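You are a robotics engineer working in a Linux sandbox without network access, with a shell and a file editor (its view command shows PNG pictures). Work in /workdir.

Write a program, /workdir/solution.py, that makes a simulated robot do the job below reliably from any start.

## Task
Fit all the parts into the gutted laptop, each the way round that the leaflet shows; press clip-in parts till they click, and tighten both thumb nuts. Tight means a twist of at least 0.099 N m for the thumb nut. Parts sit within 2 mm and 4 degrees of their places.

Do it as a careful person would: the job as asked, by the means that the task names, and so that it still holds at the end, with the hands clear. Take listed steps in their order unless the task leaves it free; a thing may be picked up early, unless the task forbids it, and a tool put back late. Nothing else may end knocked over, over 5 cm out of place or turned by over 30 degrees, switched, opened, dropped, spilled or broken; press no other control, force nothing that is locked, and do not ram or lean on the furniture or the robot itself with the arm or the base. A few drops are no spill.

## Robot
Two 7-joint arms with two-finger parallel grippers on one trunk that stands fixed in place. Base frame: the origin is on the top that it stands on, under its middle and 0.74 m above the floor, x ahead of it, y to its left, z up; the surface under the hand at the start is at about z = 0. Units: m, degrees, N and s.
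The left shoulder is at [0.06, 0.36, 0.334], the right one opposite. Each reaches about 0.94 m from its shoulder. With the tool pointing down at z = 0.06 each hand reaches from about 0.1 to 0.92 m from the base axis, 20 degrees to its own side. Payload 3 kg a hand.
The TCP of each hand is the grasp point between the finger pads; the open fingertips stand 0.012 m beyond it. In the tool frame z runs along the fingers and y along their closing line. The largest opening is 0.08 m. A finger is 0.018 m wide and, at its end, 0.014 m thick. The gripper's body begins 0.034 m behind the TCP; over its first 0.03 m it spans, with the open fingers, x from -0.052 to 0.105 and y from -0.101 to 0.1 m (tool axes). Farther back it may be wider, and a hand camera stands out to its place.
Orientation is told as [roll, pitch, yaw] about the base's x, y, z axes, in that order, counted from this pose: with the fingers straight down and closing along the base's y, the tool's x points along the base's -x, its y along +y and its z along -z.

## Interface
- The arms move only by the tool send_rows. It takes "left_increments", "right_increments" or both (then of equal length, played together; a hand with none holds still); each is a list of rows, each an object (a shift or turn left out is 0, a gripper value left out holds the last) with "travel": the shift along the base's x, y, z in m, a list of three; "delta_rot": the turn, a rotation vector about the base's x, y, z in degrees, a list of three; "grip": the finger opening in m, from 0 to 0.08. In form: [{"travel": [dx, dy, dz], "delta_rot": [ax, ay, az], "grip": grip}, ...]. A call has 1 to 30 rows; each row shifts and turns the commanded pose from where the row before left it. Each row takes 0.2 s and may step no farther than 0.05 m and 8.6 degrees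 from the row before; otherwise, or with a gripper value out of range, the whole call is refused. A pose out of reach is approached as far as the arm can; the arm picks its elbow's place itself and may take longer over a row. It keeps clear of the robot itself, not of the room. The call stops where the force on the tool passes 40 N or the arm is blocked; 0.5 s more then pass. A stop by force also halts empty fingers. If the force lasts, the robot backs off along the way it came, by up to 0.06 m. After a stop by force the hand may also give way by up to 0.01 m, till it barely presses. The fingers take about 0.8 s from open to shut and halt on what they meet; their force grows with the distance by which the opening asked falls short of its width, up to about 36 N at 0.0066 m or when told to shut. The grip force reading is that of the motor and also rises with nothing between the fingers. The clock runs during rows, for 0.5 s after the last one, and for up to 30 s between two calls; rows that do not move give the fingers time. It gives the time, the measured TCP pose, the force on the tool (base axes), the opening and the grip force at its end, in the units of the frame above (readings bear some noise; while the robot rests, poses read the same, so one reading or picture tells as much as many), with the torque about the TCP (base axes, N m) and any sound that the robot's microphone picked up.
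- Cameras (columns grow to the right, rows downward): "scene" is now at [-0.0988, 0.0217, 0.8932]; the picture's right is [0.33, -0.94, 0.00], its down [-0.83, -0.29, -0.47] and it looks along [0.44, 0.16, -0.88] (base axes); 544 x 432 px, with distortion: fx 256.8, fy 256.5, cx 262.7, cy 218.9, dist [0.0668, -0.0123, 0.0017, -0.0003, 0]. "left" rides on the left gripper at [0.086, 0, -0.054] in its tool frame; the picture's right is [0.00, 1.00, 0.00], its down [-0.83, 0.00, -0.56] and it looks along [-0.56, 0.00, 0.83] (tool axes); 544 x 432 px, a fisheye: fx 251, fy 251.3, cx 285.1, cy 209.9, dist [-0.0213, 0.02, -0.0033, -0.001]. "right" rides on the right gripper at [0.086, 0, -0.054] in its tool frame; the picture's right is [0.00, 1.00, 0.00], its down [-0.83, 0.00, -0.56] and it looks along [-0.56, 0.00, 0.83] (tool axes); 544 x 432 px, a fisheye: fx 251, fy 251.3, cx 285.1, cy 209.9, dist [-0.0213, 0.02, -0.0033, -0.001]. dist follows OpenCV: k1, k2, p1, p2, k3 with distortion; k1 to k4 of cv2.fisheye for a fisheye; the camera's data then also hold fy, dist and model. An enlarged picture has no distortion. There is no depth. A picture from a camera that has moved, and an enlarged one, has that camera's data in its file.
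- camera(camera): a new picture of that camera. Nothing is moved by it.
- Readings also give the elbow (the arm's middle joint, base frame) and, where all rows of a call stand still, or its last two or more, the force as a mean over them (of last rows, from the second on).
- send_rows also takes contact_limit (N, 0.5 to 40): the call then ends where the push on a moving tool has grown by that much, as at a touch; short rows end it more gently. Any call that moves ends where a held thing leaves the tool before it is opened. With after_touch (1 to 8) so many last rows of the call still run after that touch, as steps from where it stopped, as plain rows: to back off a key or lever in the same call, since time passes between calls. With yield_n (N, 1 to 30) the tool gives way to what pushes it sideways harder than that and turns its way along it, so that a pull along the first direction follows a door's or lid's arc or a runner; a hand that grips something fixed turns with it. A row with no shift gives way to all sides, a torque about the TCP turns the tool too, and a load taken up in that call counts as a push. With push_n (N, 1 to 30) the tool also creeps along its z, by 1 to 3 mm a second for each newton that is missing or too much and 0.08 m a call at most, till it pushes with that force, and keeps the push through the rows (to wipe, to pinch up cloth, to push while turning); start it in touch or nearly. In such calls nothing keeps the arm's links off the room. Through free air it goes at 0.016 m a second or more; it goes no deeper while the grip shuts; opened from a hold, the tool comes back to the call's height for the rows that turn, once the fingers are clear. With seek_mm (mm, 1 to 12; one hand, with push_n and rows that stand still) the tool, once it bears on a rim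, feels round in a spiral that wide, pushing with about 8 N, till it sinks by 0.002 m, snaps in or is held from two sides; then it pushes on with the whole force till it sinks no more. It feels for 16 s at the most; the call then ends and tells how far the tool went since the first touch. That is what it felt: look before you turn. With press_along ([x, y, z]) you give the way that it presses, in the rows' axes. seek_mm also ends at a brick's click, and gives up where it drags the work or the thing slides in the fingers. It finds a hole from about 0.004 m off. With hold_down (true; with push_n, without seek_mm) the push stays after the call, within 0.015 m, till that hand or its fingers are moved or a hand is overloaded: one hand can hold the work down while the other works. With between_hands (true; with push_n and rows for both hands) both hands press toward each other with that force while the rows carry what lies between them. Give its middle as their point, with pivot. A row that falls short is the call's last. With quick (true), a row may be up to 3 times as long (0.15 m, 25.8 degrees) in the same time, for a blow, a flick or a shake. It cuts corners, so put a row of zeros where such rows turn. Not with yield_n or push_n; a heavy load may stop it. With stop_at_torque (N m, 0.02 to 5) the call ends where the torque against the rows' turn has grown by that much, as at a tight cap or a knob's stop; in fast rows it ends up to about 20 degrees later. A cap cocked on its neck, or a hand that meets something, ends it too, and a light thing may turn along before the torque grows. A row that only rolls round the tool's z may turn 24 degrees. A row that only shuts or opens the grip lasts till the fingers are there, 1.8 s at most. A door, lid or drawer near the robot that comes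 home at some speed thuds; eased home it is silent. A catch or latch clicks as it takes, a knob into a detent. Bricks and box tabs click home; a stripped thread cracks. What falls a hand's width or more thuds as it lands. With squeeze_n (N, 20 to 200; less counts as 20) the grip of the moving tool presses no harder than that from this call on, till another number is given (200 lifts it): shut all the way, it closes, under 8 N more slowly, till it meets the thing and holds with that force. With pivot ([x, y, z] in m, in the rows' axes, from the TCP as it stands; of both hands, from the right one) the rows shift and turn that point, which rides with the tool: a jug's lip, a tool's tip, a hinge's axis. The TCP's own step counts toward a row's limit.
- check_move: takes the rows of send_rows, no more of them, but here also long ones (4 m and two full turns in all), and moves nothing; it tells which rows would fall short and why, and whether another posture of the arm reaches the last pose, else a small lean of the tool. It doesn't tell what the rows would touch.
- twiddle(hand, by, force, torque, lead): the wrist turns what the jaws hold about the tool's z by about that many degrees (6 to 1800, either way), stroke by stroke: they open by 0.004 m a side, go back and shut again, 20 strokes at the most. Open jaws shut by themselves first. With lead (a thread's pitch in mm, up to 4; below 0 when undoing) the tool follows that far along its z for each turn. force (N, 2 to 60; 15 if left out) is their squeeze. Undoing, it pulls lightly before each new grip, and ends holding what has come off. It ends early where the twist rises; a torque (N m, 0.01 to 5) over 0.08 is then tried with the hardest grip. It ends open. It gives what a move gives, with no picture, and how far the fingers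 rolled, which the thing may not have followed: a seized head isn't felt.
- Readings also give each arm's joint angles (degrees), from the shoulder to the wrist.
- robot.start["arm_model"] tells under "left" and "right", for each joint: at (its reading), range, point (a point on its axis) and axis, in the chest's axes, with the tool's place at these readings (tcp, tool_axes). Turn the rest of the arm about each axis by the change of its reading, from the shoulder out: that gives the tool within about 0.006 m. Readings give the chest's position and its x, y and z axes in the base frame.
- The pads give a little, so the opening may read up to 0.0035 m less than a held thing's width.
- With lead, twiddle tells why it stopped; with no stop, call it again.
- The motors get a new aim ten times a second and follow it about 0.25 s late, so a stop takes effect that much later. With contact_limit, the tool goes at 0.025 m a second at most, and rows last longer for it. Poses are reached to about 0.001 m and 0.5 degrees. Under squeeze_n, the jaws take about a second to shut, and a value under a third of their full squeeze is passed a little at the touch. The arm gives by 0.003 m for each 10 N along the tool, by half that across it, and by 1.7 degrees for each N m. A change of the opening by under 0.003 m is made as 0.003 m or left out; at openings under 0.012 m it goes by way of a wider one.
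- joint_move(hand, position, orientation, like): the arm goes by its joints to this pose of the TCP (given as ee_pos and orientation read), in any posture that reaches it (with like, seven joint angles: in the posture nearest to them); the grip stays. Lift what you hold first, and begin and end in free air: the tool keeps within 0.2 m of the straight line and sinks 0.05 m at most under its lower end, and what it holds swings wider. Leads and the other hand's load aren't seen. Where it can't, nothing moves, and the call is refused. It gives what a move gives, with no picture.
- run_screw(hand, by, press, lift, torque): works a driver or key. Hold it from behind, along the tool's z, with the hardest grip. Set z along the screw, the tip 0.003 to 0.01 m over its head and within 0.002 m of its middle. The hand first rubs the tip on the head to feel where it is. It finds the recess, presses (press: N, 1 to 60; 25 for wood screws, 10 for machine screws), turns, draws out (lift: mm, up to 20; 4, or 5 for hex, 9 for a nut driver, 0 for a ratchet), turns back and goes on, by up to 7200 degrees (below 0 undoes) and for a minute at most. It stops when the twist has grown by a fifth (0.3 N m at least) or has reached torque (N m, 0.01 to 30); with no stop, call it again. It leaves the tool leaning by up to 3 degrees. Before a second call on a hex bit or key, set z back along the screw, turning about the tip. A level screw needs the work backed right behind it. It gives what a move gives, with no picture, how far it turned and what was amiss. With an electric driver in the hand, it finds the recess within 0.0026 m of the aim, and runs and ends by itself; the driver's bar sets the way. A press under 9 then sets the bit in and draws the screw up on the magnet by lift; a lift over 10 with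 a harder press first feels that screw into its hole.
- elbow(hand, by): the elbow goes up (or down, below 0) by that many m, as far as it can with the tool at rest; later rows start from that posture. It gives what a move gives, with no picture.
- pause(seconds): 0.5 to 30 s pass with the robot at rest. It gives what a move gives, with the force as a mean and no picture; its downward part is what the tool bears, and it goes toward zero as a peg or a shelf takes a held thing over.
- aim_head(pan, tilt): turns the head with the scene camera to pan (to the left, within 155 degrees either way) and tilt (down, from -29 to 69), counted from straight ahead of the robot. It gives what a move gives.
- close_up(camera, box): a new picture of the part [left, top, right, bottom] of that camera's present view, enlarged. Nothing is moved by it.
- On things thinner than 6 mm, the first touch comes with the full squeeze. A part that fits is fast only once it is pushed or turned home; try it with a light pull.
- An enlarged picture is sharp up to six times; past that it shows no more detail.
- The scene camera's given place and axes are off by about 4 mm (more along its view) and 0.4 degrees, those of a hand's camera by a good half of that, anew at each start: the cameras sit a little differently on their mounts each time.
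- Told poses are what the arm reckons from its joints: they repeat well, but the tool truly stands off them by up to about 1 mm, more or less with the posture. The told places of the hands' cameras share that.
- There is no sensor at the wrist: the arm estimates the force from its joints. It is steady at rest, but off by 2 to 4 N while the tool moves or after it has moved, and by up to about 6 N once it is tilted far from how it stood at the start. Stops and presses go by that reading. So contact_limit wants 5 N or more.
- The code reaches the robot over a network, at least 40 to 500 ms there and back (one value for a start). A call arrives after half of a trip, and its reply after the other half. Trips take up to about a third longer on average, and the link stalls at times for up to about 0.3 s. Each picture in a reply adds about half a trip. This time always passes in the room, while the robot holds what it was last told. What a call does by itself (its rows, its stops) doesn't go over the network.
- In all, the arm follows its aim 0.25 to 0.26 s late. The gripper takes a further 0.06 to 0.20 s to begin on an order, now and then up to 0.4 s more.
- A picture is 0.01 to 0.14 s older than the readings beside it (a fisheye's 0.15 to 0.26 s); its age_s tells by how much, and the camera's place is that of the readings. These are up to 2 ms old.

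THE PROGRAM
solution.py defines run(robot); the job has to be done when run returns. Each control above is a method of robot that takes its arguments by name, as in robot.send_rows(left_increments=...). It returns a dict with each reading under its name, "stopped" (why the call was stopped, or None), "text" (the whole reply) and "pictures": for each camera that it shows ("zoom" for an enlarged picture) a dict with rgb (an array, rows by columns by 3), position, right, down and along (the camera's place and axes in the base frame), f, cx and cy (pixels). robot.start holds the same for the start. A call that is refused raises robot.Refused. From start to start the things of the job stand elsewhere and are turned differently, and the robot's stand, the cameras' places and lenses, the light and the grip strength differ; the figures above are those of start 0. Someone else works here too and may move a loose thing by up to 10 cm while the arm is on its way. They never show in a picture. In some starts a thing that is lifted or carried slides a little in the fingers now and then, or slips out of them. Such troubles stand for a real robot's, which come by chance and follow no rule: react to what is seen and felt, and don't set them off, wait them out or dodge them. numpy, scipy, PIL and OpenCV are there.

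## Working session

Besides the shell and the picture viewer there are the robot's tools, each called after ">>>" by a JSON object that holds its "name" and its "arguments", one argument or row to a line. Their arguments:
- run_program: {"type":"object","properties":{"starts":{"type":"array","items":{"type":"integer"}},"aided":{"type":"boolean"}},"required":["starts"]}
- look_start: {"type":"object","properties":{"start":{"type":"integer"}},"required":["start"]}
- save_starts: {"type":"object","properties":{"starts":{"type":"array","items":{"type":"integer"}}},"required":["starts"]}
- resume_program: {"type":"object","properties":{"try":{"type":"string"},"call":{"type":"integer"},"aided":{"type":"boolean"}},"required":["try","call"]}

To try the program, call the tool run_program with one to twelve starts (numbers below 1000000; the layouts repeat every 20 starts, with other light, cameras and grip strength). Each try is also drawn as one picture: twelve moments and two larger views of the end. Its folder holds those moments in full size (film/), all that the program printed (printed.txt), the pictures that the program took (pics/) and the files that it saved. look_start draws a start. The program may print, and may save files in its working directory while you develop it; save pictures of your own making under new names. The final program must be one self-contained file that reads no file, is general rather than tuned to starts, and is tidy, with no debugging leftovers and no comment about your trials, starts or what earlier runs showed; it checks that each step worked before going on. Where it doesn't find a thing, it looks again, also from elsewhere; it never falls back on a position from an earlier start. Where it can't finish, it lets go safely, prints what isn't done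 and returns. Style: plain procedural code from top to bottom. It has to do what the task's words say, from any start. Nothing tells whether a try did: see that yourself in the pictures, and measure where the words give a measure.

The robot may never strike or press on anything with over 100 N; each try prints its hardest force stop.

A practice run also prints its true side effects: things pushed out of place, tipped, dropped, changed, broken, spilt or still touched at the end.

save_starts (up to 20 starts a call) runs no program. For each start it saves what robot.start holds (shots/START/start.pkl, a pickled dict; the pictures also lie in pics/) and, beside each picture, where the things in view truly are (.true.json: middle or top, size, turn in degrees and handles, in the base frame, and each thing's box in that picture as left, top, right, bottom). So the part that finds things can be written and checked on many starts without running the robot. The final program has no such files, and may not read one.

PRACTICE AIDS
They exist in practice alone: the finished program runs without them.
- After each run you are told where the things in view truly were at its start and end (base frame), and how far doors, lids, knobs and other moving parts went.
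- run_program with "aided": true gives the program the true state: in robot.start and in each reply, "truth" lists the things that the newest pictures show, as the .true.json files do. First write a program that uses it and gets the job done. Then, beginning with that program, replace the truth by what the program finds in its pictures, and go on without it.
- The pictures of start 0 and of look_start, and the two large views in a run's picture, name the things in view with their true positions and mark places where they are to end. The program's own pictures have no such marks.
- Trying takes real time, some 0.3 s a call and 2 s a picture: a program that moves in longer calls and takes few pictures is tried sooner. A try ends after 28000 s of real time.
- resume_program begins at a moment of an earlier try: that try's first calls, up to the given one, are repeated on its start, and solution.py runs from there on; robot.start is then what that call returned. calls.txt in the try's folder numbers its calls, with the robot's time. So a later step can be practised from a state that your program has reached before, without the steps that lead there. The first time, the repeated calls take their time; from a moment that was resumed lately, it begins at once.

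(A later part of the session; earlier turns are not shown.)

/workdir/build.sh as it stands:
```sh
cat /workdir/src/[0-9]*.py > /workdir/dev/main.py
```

View /workdir/o.png

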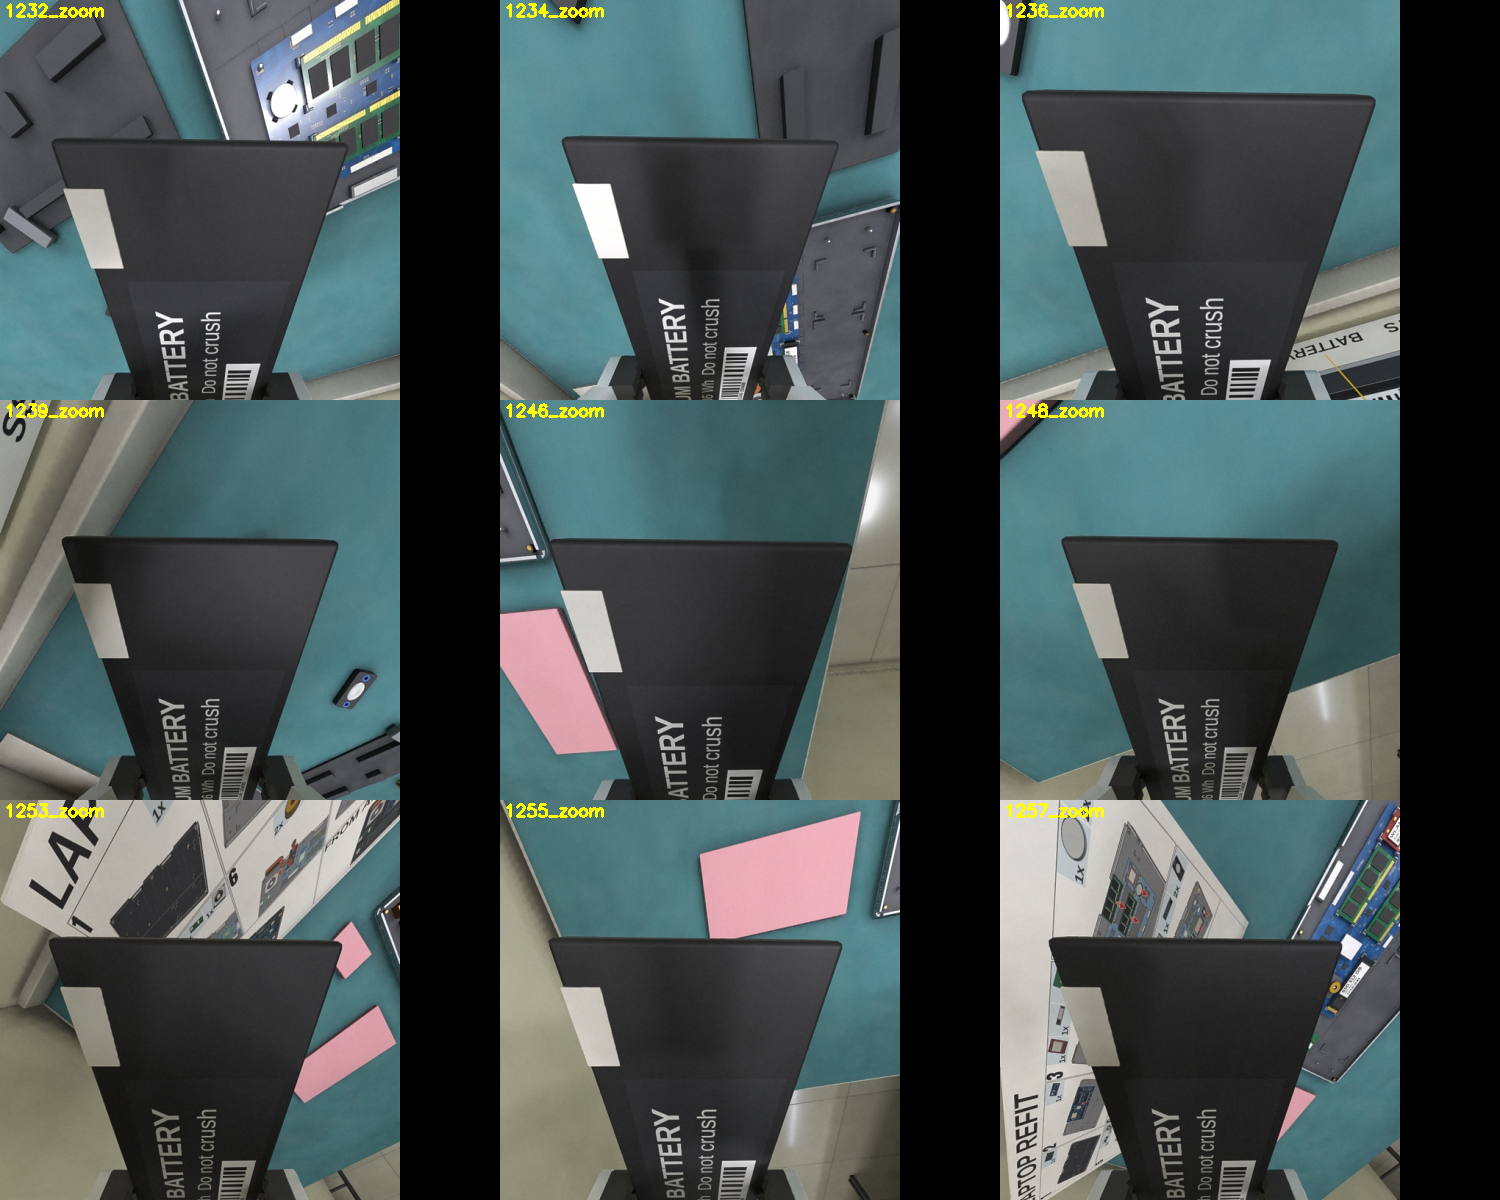

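```bash
cd /workdir && sh build.sh; python dev/unused.py; awk 'length>120{print FILENAME": "FNR": "length}' src/*.py; wc -l src/*.py; ls; cat whole.py
```

```text
unused global run
long [1087] 2003 lines
src/60_locating.py: 84: 122
    89 src/10_base.py
   202 src/20_models.py
   410 src/30_arms.py
   120 src/40_pictures.py
   182 src/50_finding.py
   278 src/60_locating.py
   556 src/70_handling.py
   165 src/90_run.py
  2002 total
build.sh
dev
exp1.py
exp2.py
exp3.py
fl.sh
lg.sh
mont.py
o.png
o1.png
pics
runs
shots
sm.sh
solution.py
src
src_043
src_050
src_055
src_061
src_064
src_066
src_070
st.sh
start0
study.sh
whole.py
import sys; sys.path.insert(0,'/workdir/dev')
from wrap import *
def run(robot): whole(robot)
```

```bash
cd /workdir && cat src/10_base.py src/20_models.py src/30_arms.py
```

```text
"""Refit the gutted laptop: find each part with the hand cameras, set it in its place, press it home, tighten the nuts.

A pose is a 4 x 4 matrix in metres. A model is a list of upright prisms, written in millimetres in the thing's own
frame. The laptop's frame has x to the right and y toward the hinges; each part has the same axes once it is fitted.
"""
import heapq
import itertools

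import cv2
import numpy as np
from numpy.linalg import inv, norm
from scipy.optimize import least_squares
from scipy.spatial.transform import Rotation

MM = 0.001
DEGREE = np.pi / 180
HANDS = ("left", "right")
TIP = 0.0127        # the fingertips beyond the tool's point


class Trouble(Exception):
    """A step did not work as it should."""


# ---------------------------------------------------------------- poses

def frame(position=(0, 0, 0), axes=np.eye(3)):
    pose = np.eye(4)
    pose[:3, :3], pose[:3, 3] = axes, position
    return pose


def turn(x=0.0, y=0.0, z=0.0):
    return Rotation.from_euler("xyz", [x, y, z], degrees=True).as_matrix()


def flat(x, y, z, yaw=0.0):
    return frame((x, y, z), turn(z=yaw))


def upright(x, y, z, yaw, lean=0.0):
    """The tool with its fingers down, leaning about its closing line."""
    return frame((x, y, z), turn(y=lean + 180, z=yaw))


def tips_at(x, y, z, yaw, lean=0.0):
    """The tool with the lowest edge of its fingertips at a point."""
    return upright(x, y, z, yaw, lean) @ frame((0.009 * np.sign(lean), 0, -TIP))


def raised(pose, by):
    return frame((0, 0, by)) @ pose


def at_height(pose, height):
    return raised(pose, height - pose[2, 3])


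def backed(pose, height):
    """The tool drawn back along its fingers to a height."""
    return pose @ frame((0, 0, (height - pose[2, 3]) / pose[2, 2]))


def nudge(change):
    return frame(change[:3], Rotation.from_rotvec(change[3:]).as_matrix())


def difference(pose):
    return np.r_[pose[:3, 3], Rotation.from_matrix(pose[:3, :3]).as_rotvec()]


def carry(pose, points):
    return np.asarray(points) @ pose[:3, :3].T + pose[:3, 3]


def heading(pose):
    """The yaw of a thing or of the tool, in degrees."""
    return np.degrees(np.arctan2(-pose[0, 1], pose[1, 1]))


def apart(a, b):
    return norm(a[:2, 3] - b[:2, 3])


def doubt(across, up, lean, yaw):
    """The covariance of a pose, from millimetres and degrees."""
    return np.diag(np.r_[across * MM, across * MM, up * MM, lean * DEGREE, lean * DEGREE, yaw * DEGREE] ** 2)


# ---------------------------------------------------------------- what the things look like

TABLE, PINK, FLOOR, HOLE = (70, 115, 115), (220, 150, 165), (94, 101, 104), (45, 50, 50)
DARK, GREY, SILVER, STEEL, WHITE = (58, 63, 63), (118, 127, 130), (160, 171, 174), (195, 208, 208), (212, 226, 224)
GREEN, BLUE, RED = (62, 118, 88), (62, 90, 128), (145, 72, 66)
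YELLOW, GOLD, COPPER, BEIGE = (228, 200, 88), (195, 178, 90), (177, 114, 70), (215, 214, 180)


def prism(rim, low, high, colour, sharp=True):
    """The rim runs anticlockwise. Only sharp prisms have edges to measure by; the others just hide things."""
    return {"rim": np.array(rim, float) * MM, "low": low * MM, "high": high * MM, "colour": colour, "sharp": sharp,
            "shade": 0.55}


def smooth(shape):
    """A shape with rounded rims, of which only the outline shows."""
    return dict(shape, shade=1.0)


def block(x, y, wide, deep, low, high, colour, corner=0.0, sharp=True):
    rim = []
    for k, (sx, sy) in enumerate(((1, 1), (-1, 1), (-1, -1), (1, -1))):
        for a in np.radians(90 * k + np.linspace(0, 90, 4 if corner else 1)):
            rim.append((x + sx * (wide / 2 - corner) + corner * np.cos(a),
                        y + sy * (deep / 2 - corner) + corner * np.sin(a)))
    return prism(rim, low, high, colour, sharp)


def patch(left, right, front, back, level, colour):
    return block((left + right) / 2, (front + back) / 2, right - left, back - front, level, level, colour)


def disc(x, y, wide, low, high, colour, deep=None, sharp=True):
    a = np.linspace(0, 2 * np.pi, 20, endpoint=False)
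    return prism(np.c_[x + wide / 2 * np.cos(a), y + (deep or wide) / 2 * np.sin(a)], low, high, colour, sharp)


def pipe_side(offset):
    a = np.radians(np.linspace(0, 90, 7))
    first = np.c_[-31 - (15 + offset) * np.sin(a), 15 - (15 + offset) * np.cos(a)]
    second = np.c_[-61 + (15 - offset) * np.cos(a), 31 + (15 - offset) * np.sin(a)]
    return np.vstack([(14, -offset), first, second, (-116, 46 - offset)])


BOARD_POSTS = ((-66, -14), (-66, 82), (130, -14), (130, 82), (32, 34))
PINS = [(-66, 82, 18.5), (130, -14, 18.5), (-140, -6, 16.8), (-112, -6, 16.8), (-146, 31, 16.5), (-100, 77, 16.5),
        *((x, y, 16.5) for x in (-148, 148) for y in (-51, -89))]
BOSSES = [(x, y) for x in (-162, 0, 162) for y in (-106, 106)]
WALLS = ((0, -113.7, 328, 2.5), (-168.7, -65, 2.5, 88), (-168.7, 60, 2.5, 98), (168.7, -24, 2.5, 170),
         (168.7, 97, 2.5, 24), (0, 113.7, 55, 2.5), (-125, 113.7, 78, 2.5), (125, 113.7, 78, 2.5))
CARD_SOCKETS = ((38, 26, 65.5), (38, -24, 65.5), (89, 28, 19.9))
CHIPS = ((-96.5, 23.5, 7.4), (-96.5, 11.5, 7.4), (-96.5, -0.5, 7.4), (-28.9, 34.9, 14.7), (-13.5, 36.4, 9.6),
         (-38, -16, 8.5), (23.5, 0.4, 7.5), (53.8, 0.4, 7.7), (84, 0, 8.75))
MODELS = {
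    "laptop": [
        block(0, 0, 339.5, 229.5, 0, 10, FLOOR, sharp=False),
        *(disc(x, y, 8.1, 13, 13, GOLD) for x, y in BOARD_POSTS),
        *(disc(x, -6, 7.3, 11.9, 11.9, GOLD) for x in (-140, -112)),
        *(disc(x, y, 3.6, 10, top - 2, FLOOR, sharp=False) for x, y, top in PINS),
        *(disc(x, y, 1.9, top, top, WHITE) for x, y, top in PINS),
        *(disc(x, y, 6, 10, 16.2, DARK, sharp=False) for x, y in BOSSES),
        *(disc(x, y, 3.2, 16.3, 16.3, GOLD) for x, y in BOSSES),
        *(block(x, 105, 40, 12, 10, 16.8, STEEL, sharp=False) for x in (-57, 57)),
        *(block(x, 105, 36.6, 8.5, 18, 18, WHITE) for x in (-57, 57)),
        *(block(*wall, 10, 17.6, FLOOR, sharp=False) for wall in WALLS),
        *(block(*wall, 17.7, 17.7, STEEL) for wall in WALLS)],
    "main board": [
        block(0, 0, 208.15, 108.15, 0, 1.6, BLUE, 2), block(-19, 0, 21.7, 29.7, 1.6, 10.6, STEEL, 0.7),
        disc(-98, 48, 4.5, 1.61, 1.61, HOLE), disc(98, -48, 4.5, 1.61, 1.61, HOLE),
        block(-68, 16, 34, 34, 1.6, 4.9, BEIGE),
        *(disc(-68, y, 9.3, 1.6, 7.55, GOLD) for y in (46, -14)),
        *(disc(-68, y, 5, 7.55, 14.5, STEEL, sharp=False) for y in (46, -14)),
        *(disc(-68, y, 3, 17, 17, WHITE) for y in (46, -14)),
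        *(block(x, y, wide, 23.6, 1.6, 4.9, DARK) for x, y, wide in CARD_SOCKETS),
        *(block(x, y - 10.7, wide, 2.2, 4.95, 4.95, GOLD) for x, y, wide in CARD_SOCKETS),
        block(-56, -40, 77.5, 15.9, 1.6, 4.9, DARK), block(-93.65, -40, 2.2, 15.9, 4.95, 4.95, GOLD),
        disc(89, -22, 16, 1.6, 4.9, DARK), disc(89, -22, 8.1, 4.95, 4.95, GOLD),
        block(27, 50.5, 34.2, 5.2, 1.6, 2.9, WHITE),
        *(block(x, -50.6, 14.2, 5.2, 1.6, 2.9, WHITE) for x in (11, 37, 67)),
        *(block(x, y, wide, wide, 1.8, 1.8, DARK) for x, y, wide in CHIPS)],
    "processor": [
        block(0, 0, 37.7, 37.7, 0, 1.6, GREEN), block(0, 0, 18.1, 11.9, 1.6, 2.5, GREY),
        prism([(-18.1, -18.1), (-10, -18.1), (-18.1, -10)], 1.65, 1.65, YELLOW)],
    "solid state stick": [
        block(0, 0, 80.3, 22.1, 0, 1.65, DARK), block(9.1, 0, 47.6, 17.5, 1.65, 3.45, DARK, sharp=False),
        patch(-14, 32.2, -8.06, 8.06, 3.5, WHITE), patch(-40.1, -36, -10.2, 10.2, 1.66, GOLD)],
    "wifi card": [
        block(0, 0, 22.15, 30.2, 0, 1.68, RED, 1), block(0, 0, 18, 18, 1.68, 3.45, GREY, sharp=False),
        block(0, 0, 17.1, 17.1, 3.5, 3.5, WHITE), *(disc(x, 12, 2.7, 2.9, 2.9, GOLD) for x in (-5, 5)),
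        patch(-9.06, -3.75, -14.9, -11.35, 1.69, GOLD), patch(-1.35, 9.5, -14.9, -11.35, 1.69, GOLD)],
    "ram module": [
        block(0, 0, 67.9, 30.2, 0, 1.64, GREEN, 1),
        *(block(16.07 * k, 2, 12.1, 18.1, 1.64, 3.27, DARK) for k in (-1.5, -0.5, 0.5, 1.5)),
        patch(-32.3, -10.2, -14.9, -11.35, 1.65, GOLD), patch(-6.8, 31.7, -14.9, -11.35, 1.65, GOLD)],
    "coin cell": [disc(0, 0, 20.1, 0, 2.85, STEEL)],
    "cooling fan": [
        block(0, 0, 56.2, 56.2, 0, 9.85, DARK, 3), block(0, 0, 55.8, 55.8, 9.9, 9.9, STEEL, 3),
        disc(0, 0, 38.1, 9.91, 9.91, DARK), disc(0, 0, 15.1, 9.92, 9.92, STEEL),
        prism([(0, 27.2), (-6.75, 20.1), (6.75, 20.1)], 9.92, 9.92, RED),
        *(disc(s, s, 4.5, 9.91, 9.91, HOLE) for s in (-23, 23))],
    "port board": [
        block(0, 0, 62.25, 28.15, 0, 1.56, GREEN, 2), block(-23.5, 0, 16.5, 14.5, 1.56, 9.3, STEEL),
        block(10.55, 0, 8.9, 18, 1.56, 7.8, WHITE), *(disc(x, 0, 4.4, 1.57, 1.57, HOLE) for x in (-3, 25))],
    "heat sink": [
        block(0, 0, 30, 76, 10.7, 13.7, GREY, 4), *(disc(0, y, 5.9, 13.71, 13.71, HOLE) for y in (-30, 30)),
        block(-86.8, 46.2, 57.8, 16.2, 0, 13.3, COPPER),
        prism(np.vstack([pipe_side(-5), pipe_side(5)[::-1]]), 13.8, 15.5, COPPER)],
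    "thumb nut": [
        disc(0, 0, 15, 9, 9, GOLD), disc(0, 0, 16.2, 0, 8.3, HOLE, sharp=False), disc(0, 0, 5.9, 9.01, 9.01, HOLE)],
    "hinge cover": [smooth(block(0, 0, 43.8, 15.65, 0, 10.2, GREY, 0.6))],
    "charging jack": [
        smooth(block(0, 0, 17.9, 13.8, 0.7, 10.7, YELLOW, 1)), patch(-8.06, -1.94, -7.17, 7.17, 11.3, STEEL)],
    "hard disk": [
        block(0, 0, 78.1, 53.6, 0, 8.3, SILVER), patch(-21.75, 34.25, -21, 21, 8.9, WHITE),
        patch(-39, -32.7, -18, 18, 8.9, DARK)],
    "battery": [
        block(0, 0, 160, 55.6, 0, 8.4, DARK), patch(-64.3, 14.2, -22.1, -9, 8.9, WHITE),
        patch(54.1, 72.8, 19.9, 28.2, 8.9, WHITE)],
    "speaker": [
        block(0, 0, 24.1, 50.2, 0, 9, DARK, 3.5), disc(0, 0, 16.15, 9.5, 9.5, STEEL, 25.7),
        *(disc(0, y, 8.45, 9.55, 9.55, BLUE) for y in (-19, 19)),
        *(disc(0, y, 4.3, 9.56, 9.56, HOLE) for y in (-19, 19))],
}
ALIKE_AFTER = {"coin cell": 30, "thumb nut": 30, "hinge cover": 180, "speaker": 180}
TRAY = 14 * MM                        # the height of the cards on their tray
LEAFLET, TABLE_DEPTH = 0.423, 0.78    # the leaflet's width, and the table's size from front to back
PITCH, TIGHT = 0.8 * MM, 0.125        # the studs' thread, and the twist to tighten to (N m)
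SLIDE = 0.04                          # how far the laptop may be slid from where it stands
CARDS = ("processor", "solid state stick", "wifi card", "ram module", "coin cell")
ROUND = ("coin cell", "thumb nut")
BLOCKS = ("hinge cover", "charging jack")               # these look much the same from any side
CLIP_IN = CARDS + BLOCKS + ("hard disk", "battery")
HEMMED_IN = ("hinge cover", "hard disk", "battery")     # these leave the fingers little room to open

# The leaflet's steps: each part and where its foot belongs in the laptop.
STEPS = (("main board", 32, 34, 13),
         ("processor", -36, 50, 17.9), ("solid state stick", -24, -6, 17.9), ("wifi card", 121, 62, 17.9),
         ("ram module", 70, 60, 17.9), ("ram module", 70, 10, 17.9), ("coin cell", 121, 12, 17.9),
         ("cooling fan", -123, 54, 10), ("port board", -137, -6, 11.9),
         ("heat sink", -36, 50, 10), ("thumb nut", -36, 80, 23.5), ("thumb nut", -36, 20, 23.5),
         ("hinge cover", -57, 105, 10), ("hinge cover", 57, 105, 10), ("charging jack", 158, 72, 10),
         ("hard disk", 85, -70, 10), ("battery", -44, -70, 10), ("speaker", -148, -70, 10), ("speaker", 148, -70, 10))

# Grips that leave the fingers room in the laptop, the best first: where on the part (x, y), the closing line,
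# the width there, the fingertips' height over the part's foot, and how far over its seat the part is let go.
GRIPS = {"main board": [(-19, 0, "y", 29.7, 7.6, 0)],
         "processor": [(0, 0, "x", 37.7, -1.2, 0)],
         "solid state stick": [(5, 0, "y", 22.1, -1.2, 0)],
         "wifi card": [(0, 0, "x", 22.15, -1.0, 1.2)],
         "ram module": [(x, 0, "y", 30.2, -1.2, 0) for x in (0, 20, -20)],
         "coin cell": [(0, 0, "y", 20.1, 0.3, 2.4)],
         "cooling fan": [(0, 0, "y", 56.2, 4.5, 0), (0, 0, "x", 56.2, 5.5, 0)],
         "port board": [(10.5, 0, "y", 18, 2.5, 0)],
         "heat sink": [(-46, 23, "x", 10, 12, 0)],
         "thumb nut": [(0, 0, "x", 16.2, 4.2, 0)],
         "hinge cover": [(0, 6.5, "x", 43.8, 5.7, 3)],
         "charging jack": [(-2, 0, "y", 13.8, 4.5, 0)],
         "hard disk": [(0, 0, "y", 53.6, 3, 0)],
         "battery": [(x, 0, "y", 55.6, 3, 0) for x in (0, 22, -25, -50, 62)],
         "speaker": [(0, 0, "y", 50.2, 3, 0), (0, 0, "x", 24.1, 4.5, 4.5)]}
# The blocks by which a part can be fetched out of a corner: where (x, y), their size, and the fingertips' height.
HANDLES = {"main board": [(-19, 0, 21.7, 29.7, 4)],
           "processor": [(0, 0, 37.7, 37.7, -1.2)],
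           "solid state stick": [(0, 0, 80.3, 22.1, -1.2)],
           "wifi card": [(0, 0, 22.15, 30.2, -1.2)],
           "ram module": [(0, 0, 67.9, 30.2, -1.2)],
           "coin cell": [(0, 0, 20.1, 20.1, 0.3)],
           "cooling fan": [(0, 0, 56.2, 56.2, 1.5)],
           "port board": [(10.5, 0, 8.9, 18, 2.5), (-23.5, 0, 16.5, 14.5, 2.5)],
           "heat sink": [(-46, 23, 10, 16, 10), (0, 0, 30, 76, 8)],
           "thumb nut": [(0, 0, 16.2, 16.2, 1.5)],
           "hinge cover": [(0, 0, 43.8, 15.65, 1.5)],
           "charging jack": [(0, 0, 17.9, 13.8, 1.5)],
           "hard disk": [(0, 0, 78.1, 53.6, 1.5)],
           "battery": [(0, 0, 160, 55.6, 1.5)],
           "speaker": [(0, 0, 24.1, 50.2, 1.5)]}
# How high each part is where the fingers take it.
SIDES = {"main board": 10.6, "port board": 7.8, "heat sink": 15.5}
# The flat top on which a thing is pressed or drawn along: where (x, y), how high, and how far from there it extends.
TOPS = {"main board": (-19, 0, 10.6, 5, 8), "processor": (0, 0, 2.5, 5, 3),
        "solid state stick": (0, 0, 3.5, 10, 4), "wifi card": (0, 0, 3.5, 5, 5), "ram module": (0, 0, 3.27, 22, 5),
        "coin cell": (0, 0, 2.85, 5, 5), "cooling fan": (0, 0, 9.9, 18, 18), "port board": (10.5, 0, 7.8, 2, 5),
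        "heat sink": (0, 0, 15.5, 8, 2), "thumb nut": (0, 0, 9, 3, 3), "hinge cover": (0, 0, 10.2, 14, 3),
        "charging jack": (0, 0, 11.3, 4, 3), "hard disk": (0, 0, 8.9, 22, 15), "battery": (0, 0, 8.4, 45, 15),
        "speaker": (0, 0, 9.5, 5, 15)}

# How a part may lie after a fall. It is set right by rolling it about the x axis.
UPSET = {"processor on its back": [block(0, 0, 37.7, 37.7, 0.9, 2.5, GREEN)],
         "solid state stick on its back": [block(0, 0, 22.1, 80.3, 1.8, 3.45, DARK)],
         "wifi card on its back": [block(0, 0, 22.15, 30.2, 1.8, 3.5, RED, 1)],
         "ram module on its back": [block(0, 0, 30.2, 67.9, 1.6, 3.27, GREEN, 1)],
         "thumb nut on its side": [smooth(block(0, 0, 15, 9, 5, 12, GOLD))],
         "hinge cover on its side": [smooth(block(0, 0, 43.8, 10.2, 0, 15.65, GREY, 0.6))],
         "charging jack on its back": [smooth(block(0, 0, 17.9, 13.8, 0.3, 10.5, YELLOW, 1))],
         "charging jack on its side": [smooth(block(0, 0, 17.9, 10, 0, 14, YELLOW, 1))],
< truncated lines 285-396 >
...      np.hypot(x + 0.2 * z - 0.005, y) - 0.035, outside(np.hypot(x + 0.15, y) - 0.14, 0.8 - z),
            outside(np.hypot(x, y) - 0.058, z - 0.042),
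            outside(np.abs(x - foot[0] + 0.075) - 0.08, np.abs(np.abs(y) - foot[1]) - 0.09, z - 0.06),
            outside(np.abs(x + 0.026) - 0.098, np.abs(y) - 0.029, np.abs(z - 0.096) - 0.013)]
    if "leaflet" in room:
        along, behind, _ = carry(inv(room["leaflet"]), points).T
        before = 0.485 * z - 0.875 * behind - 0.006
        gaps.append(outside(np.abs(along) - LEAFLET / 2 - 2 * MM, np.maximum(before, z - 0.28)))
    else:
        gaps.append(outside(0.35 - x, z - 0.3))
    return np.min(gaps, axis=0)


def between(some, others):
    return (norm(some[:, None, :3] - others[:, :3], axis=2) - some[:, None, 3] - others[:, 3]).min()


def clearance(hand, joints, beside):
    """The least gap between the arm and the room, its own foot and shoulder, or the balls beside it."""
    own = balls(hand, joints)
    fold = 175 - joints[3] - 20 * max(0, np.sin(mirror(hand) * joints[4] * DEGREE))
    near = (room_gap(own[6:, :3]) - own[6:, 3]).min()
    own[6:14 + len(HAND_BALLS), 3] += KEPT_CLEAR
    itself = min(between(own[12:], own[:3]), between(own[12:], own[3:6]) + 0.008, 0.005 * fold)
    return min(near, itself, between(own[6:], beside))


def hand_gap(pose, opening=0.04):
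    """The least gap between the hand and the room or the space that the robot keeps clear about the arms' feet."""
    fingers = [(x, side * (opening / 2 + y), TIP - 0.004, 0.004) for x in (-0.005, 0.005) for y in (0.004, 0.01)
               for side in (1, -1)]
    own, feet = np.vstack([HAND_BALLS, fingers]), np.vstack([arms[hand]["resting"][:3] for hand in HANDS])
    own[:, :3] = carry(pose, own[:, :3])
    return min((room_gap(own[:, :3]) - own[:, 3]).min(), between(own, feet) - KEPT_CLEAR)


def postures(hand, pose, *then, swings=PLAIN + FLIPPED, spare=-2 * MM):
    """The postures, the plainest first, that reach the pose and go on to the next while the other arm rests."""
    x, y, _ = pose[:3, 3] - arms[hand]["points"][0]
    bearing, side, (low, high) = np.degrees(np.arctan2(y, x)), mirror(hand), arms[hand]["range"][6]
    way = [pose]
    for stop in then:
        way += [way[-1] @ nudge(difference(inv(way[-1]) @ stop) / 2), stop]
    if np.hypot(x, y) > 0.9 or any(hand_gap(stop) < spare for stop in way[::-1]):
        return
    for swung in swings:
        roll, out = (side * (bearing - heading(pose) + swung) - low) % 360 + low, swung / 140
        if low + 8 < roll < high - 8 and (swung in PLAIN or np.hypot(x, y) < 0.36):
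            found = [[side * (bearing + 10 * out), 10, -15 * side * out, 140 + 18 * abs(out), -147 * side * out,
                      30 - 38 * abs(out), roll]]
            for stop in way:
                found.append(solve(hand, stop, found[-1]))
                if found[-1] is None or clearance(hand, found[-1], arms[other(hand)]["resting"]) < spare:
                    break
            else:
                yield found[1]


def odd_postures(hand, pose, then):
    """Any postures that reach the pose and go on to the next, from random beginnings: (their clearance, joints)."""
    beside, bearing = arms[other(hand)]["resting"], mirror(hand) * bearing_of(hand, pose[:3, 3])
    for first, second, wrist, roll in dice.uniform((-160, -30, -160, -200), (160, 30, 160, 110), (80, 4)):
        joints = solve(hand, pose, [first, second, (bearing - first + 180) % 360 - 180, 160, wrist, 10, roll])
        later = None if joints is None else solve(hand, then, joints)
        if later is not None:
            yield min(clearance(hand, joints, beside), clearance(hand, later, beside)), joints


def underside(hand, joints):
    own = balls(hand, joints)[12:]
    return (own[:, 2] - own[:, 3]).min()


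def leg(hand, start, end, beside, least, splits=3):
    """The postures that lead from one to another without sinking, swinging up or leaving less room, or None."""
    first, middle, last = (chain(hand, joints)[2] for joints in (start, (start + end) / 2, end))
    sag = (first[2, 3] + last[2, 3]) / 2 - middle[2, 3]
    cant = np.cross((first[2, :3] + last[2, :3]) / 2, middle[2, :3])
    sags = abs(sag) > (0.008 if min(first[2, 3], last[2, 3]) < 0.15 else 0.015)
    cants = arms[hand]["load"] and norm(cant) > 0.07
    if splits and abs(end[4] - start[4]) < 60 and (sags or cants):
        level = solve(hand, raised(middle, sag) @ nudge(np.r_[0, 0, 0, cant]), (start + end) / 2)
        if level is not None:
            half = leg(hand, start, level, beside, least, splits - 1)
            rest = half and leg(hand, level, end, beside, least, splits - 1)
            return rest and half + rest
    lowest = min(0.04, underside(hand, start), underside(hand, end)) - 3 * MM
    for share in np.linspace(1, 0, int(np.abs(end - start).max() / 4) + 2)[:-1]:
        joints = start + share * (end - start)
        if underside(hand, joints) < lowest or clearance(hand, joints, beside) < least:
            return None
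    return [end]


def stations(hand, start, goal):
    """Postures by way of which the arm may go: raised, drawn in, tucked, or low with a load and a straight wrist."""
    foot, side, rolls = arms[hand]["points"][0], mirror(hand), (start[6], goal[6])
    for end in (start, goal):
        tool = chain(hand, end)[2]
        own = bearing_of(hand, tool[:3, 3])
        for height, share in itertools.product({max(tool[2, 3], z) for z in (CRUISE, 0.15, OVER_ALL + 0.03)}, (1, 0.5)):
            x, y, _ = foot + turn(z=share * own) @ (0.36, 0, 0)
            for roll in rolls:
                drawn_in = upright(x, y, height, share * own - side * roll)
                yield solve(hand, drawn_in, [side * share * own, 10, 0, 140, 0, 30, roll])
            lifted = solve(hand, at_height(tool, height), end)
            yield None if lifted is None else lifted * (share, 1, 1, 1, 1, 1, 1)
        for first, roll in itertools.product((0, end[0], side * own), (end[6], -180)):
            yield np.r_[first, TUCKED, roll]
        for share, second, roll in itertools.product((1, 0.5, 0), (6, 1, -5), rolls) if arms[hand]["load"] else ():
            yield np.r_[side * share * own, second, 0, 164, end[4], 0, roll]


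def route(hand, start, goal, beside):
    """The shortest way found to a posture, straight or by stations; with a load, the lowest."""
    least = min(0.0, clearance(hand, start, beside) - MM, clearance(hand, goal, beside) - MM)
    straight = leg(hand, start, goal, beside, least)
    if straight:
        return straight
    stops, lowest = [(start, 0), (goal, 0)], min(0.04, underside(hand, start) - MM, underside(hand, goal) - MM)
    for joints in stations(hand, start, goal):
        if joints is not None and underside(hand, joints) > lowest and clearance(hand, joints, beside) > 0:
            over = max(0, chain(hand, joints)[2][2, 3] - CRUISE)
            stops.append((joints, 20 + (4000 if arms[hand]["load"] else 400) * over))
    queue, ways = [(0.0, 0, 0)], {}
    while queue:
        cost, to, since = heapq.heappop(queue)
        way = None if to in ways else leg(hand, stops[since][0], stops[to][0], beside, least) if to else []
        if way is not None:
            ways[to] = ways.get(since, []) + way
            if to == 1:
                return ways[to]
            for k, (joints, toll) in enumerate(stops):
                heapq.heappush(queue, (cost + toll + norm(joints - stops[to][0]), k, to))
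    return None


def winding_route(hand, goal):
    """A way from rest into a narrow place, or None: two trees of random steps grow till they meet."""
    beside, (low, high) = arms[other(hand)]["resting"], arms[hand]["range"].T
    trees = [[REST]], [[goal]]

    def grow(tree, target, most):
        way = tree[norm(np.array([branch[-1] for branch in tree]) - target, axis=1).argmin()]
        count = int(norm(target - way[-1]) / 5) + 1
        for joints in np.linspace(way[-1], target, count + 1)[1:most + 1]:
            x, _, z = chain(hand, joints)[2][:3, 3]
            if x < -0.2 or z > 0.7 or underside(hand, joints) < 0.025 or clearance(hand, joints, beside) < 3 * MM:
                return False
            tree.append(way + [joints])
        return True

    for k in range(3000):
        one, two = trees[k % 2], trees[1 - k % 2]
        size = len(one)
        grow(one, np.clip(one[dice.integers(size)][-1] + dice.normal(0, 25, 7), low + 4, high - 4), 8)
        if len(one) > size and grow(two, one[-1][-1], 999):
            stops, way = trees[0][-1] + trees[1][-1][-2::-1], [REST]
            while stops:
                far = max(n for n, stop in enumerate(stops) if n == 0 or leg(hand, way[-1], stop, beside, 3 * MM, 0))
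                way, stops = way + [stops[far]], stops[far + 1:]
            return way[1:]
    return None


def has_way(hand, *poses):
    return any(route(hand, REST, joints, arms[other(hand)]["resting"]) for joints in postures(hand, *poses))


# ---------------------------------------------------------------- moves

def send(robot, hand, rows, **options):
    now.update(robot.send_rows(**{hand + "_increments": rows}, **options))
    arms[hand]["parked"] = False
    sounds.append(str(now.pop("heard", "")))
    return now["stopped"]


def rows_to(hand, pose, pace=0.03):
    tool = tool_pose(hand)
    shift, spin = pose[:3, 3] - tool[:3, 3], np.degrees(difference(pose @ inv(tool))[3:])
    count = min(28, int(max(norm(shift) / pace, norm(spin) / 7)) + 1)
    return [{"travel": (shift / count).tolist(), "delta_rot": (spin / count).tolist()}] * count


def glide(robot, hand, pose, pace=0.03):
    """Move the tool in a straight line through free air."""
    for _ in range(3):
        if send(robot, hand, rows_to(hand, pose, pace) + [{}]):
            raise Trouble(f"the {hand} hand was stopped: {now['stopped']}")
        if norm(tool_pose(hand)[:3, 3] - pose[:3, 3]) < 3 * MM:
            return
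    raise Trouble(f"the {hand} hand fell short of its aim")


def lower(robot, hand, pose, stride=2.5 * MM, steer=True):
    """Lower the tool in small steps, held to the pose's line, till it is there or is held up; give the height left."""
    asked = tool_pose(hand)[2, 3]
    while True:
        tool = tool_pose(hand)
        left, lag = tool[2, 3] - pose[2, 3], tool[2, 3] - asked
        if lag > 2.5 * MM:
            send(robot, hand, [{"travel": [0, 0, (lag - 0.5 * MM) / 2]}] * 2)
        if left < 0.25 * MM or lag > 2.5 * MM:
            return left
        down = max(min(left, stride), 0.5 * MM)
        asked -= down
        miss = steer * np.r_[pose[:2, 3] - tool[:2, 3], 0, difference(pose @ inv(tool))[3:]]
        miss *= 0.8 * (np.abs(miss) > SLACK)
        aim = frame(tool[:3, 3] + miss[:3] - (0, 0, down), nudge(miss)[:3, :3] @ tool[:3, :3])
        if send(robot, hand, rows_to(hand, aim, MM) + [{}]):
            return tool_pose(hand)[2, 3] - pose[2, 3]


def force(hand):
    return np.array(now[hand + "_contact_force"])


def snapped(since):
    return any("snap" in sound or "click" in sound for sound in sounds[since:])


def push(robot, hand, rest, most, since):
    """Bear down bit by bit, easing any load from the side, till something has snapped or the force is reached."""
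    start = tool_pose(hand)[2, 3]
    while not snapped(since) and start - tool_pose(hand)[2, 3] < 6 * MM:
        load = force(hand) - rest
        shift = np.r_[0.07 * MM * load[:2], -np.clip((most - load[2]) * 0.3, 0.5, 1.6) * MM]
        if load[2] > most or send(robot, hand, [{"travel": (shift / 2).tolist()}] * 2 + [{}] * 2):
            break
    level, load = tool_pose(hand)[2, 3], force(hand)[2] - rest[2]
    send(robot, hand, [{"travel": [0, 0, 0.1 * MM * max(load, 0) + MM]}] * 3)
    return level


def grip(robot, hand, opening):
    send(robot, hand, [{"grip": float(np.clip(opening, 0, 0.08))}, {}])
    return now[hand + "_finger_gap"]


def swing(robot, hand, joints, pose=None, splits=3):
    """Go to a posture by the joints, in shorter steps where the robot refuses the whole; tell whether it went."""
    pose = chain(hand, joints)[2] if pose is None else pose
    angles = Rotation.from_matrix(pose[:3, :3] @ turn(y=180)).as_euler("xyz", degrees=True)
    before = posture(hand)
    try:
        now.update(robot.joint_move(hand=hand, position=pose[:3, 3].tolist(), orientation=angles.tolist(),
                                    like=joints.tolist()))
    except robot.Refused:
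        return splits > 0 and swing(robot, hand, (before + joints) / 2, None, splits - 1) \
            and swing(robot, hand, joints, pose, splits - 1)
    arms[hand].update(parked=False, trail=arms[hand]["trail"][-30:] + [before], ceiling=CRUISE)
    room["knocks"] += "force" in str(now["stopped"])
    if now["stopped"]:
        raise Trouble(f"the {hand} arm was stopped: {now['stopped']}")
    return True


def rise(robot, hand):
    if tool_pose(hand)[2, 3] < arms[hand]["ceiling"] - 5 * MM:
        glide(robot, hand, backed(tool_pose(hand), arms[hand]["ceiling"]), pace=0.015)


def follow(robot, hand, joints, pose=None):
    way = route(hand, posture(hand), joints, balls(other(hand), posture(other(hand))))
    return way and all(swing(robot, hand, stop) for stop in way[:-1]) and swing(robot, hand, joints, pose)


def park(robot, hand):
    """Draw the arm up over its foot, going back the way it came as far as need be."""
    if not arms[hand]["parked"]:
        rise(robot, hand)
        trail = arms[hand]["trail"]
        while not follow(robot, hand, REST):
            if not trail:
                raise Trouble(f"the {hand} arm cannot get out of the way")
            swing(robot, hand, trail.pop())
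        arms[hand].update(parked=True, trail=[])


def wind_in(robot, hand, way):
    """Follow a winding way into a narrow place, where the tool then has to keep low."""
    for each in HANDS:
        park(robot, each)
    if not all(swing(robot, hand, joints) for joints in way):
        raise Trouble(f"the {hand} hand does not get into the narrow place")
    arms[hand]["ceiling"] = tool_pose(hand)[2, 3]


def go(robot, hand, poses, *then):
    """Go to the first of these poses to which there is a clear way, in a posture that can go on to the next."""
    if room["knocks"] > 2:
        raise Trouble("the room is not as it was measured, and it is not safe to go on")
    park(robot, other(hand))
    rise(robot, hand)
    for afresh in (False, True):
        goals = ((pose, joints) for swings, pose in itertools.product((PLAIN, FLIPPED), poses)
                 for joints in postures(hand, pose, *then, swings=swings))
        for pose, joints in itertools.islice(goals, 3 if afresh else 20):
            if afresh and route(hand, REST, joints, arms[other(hand)]["resting"]):
                park(robot, hand)
            if follow(robot, hand, joints, pose):
                return pose
    raise Trouble(f"the {hand} hand has no clear way to its aim")
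```

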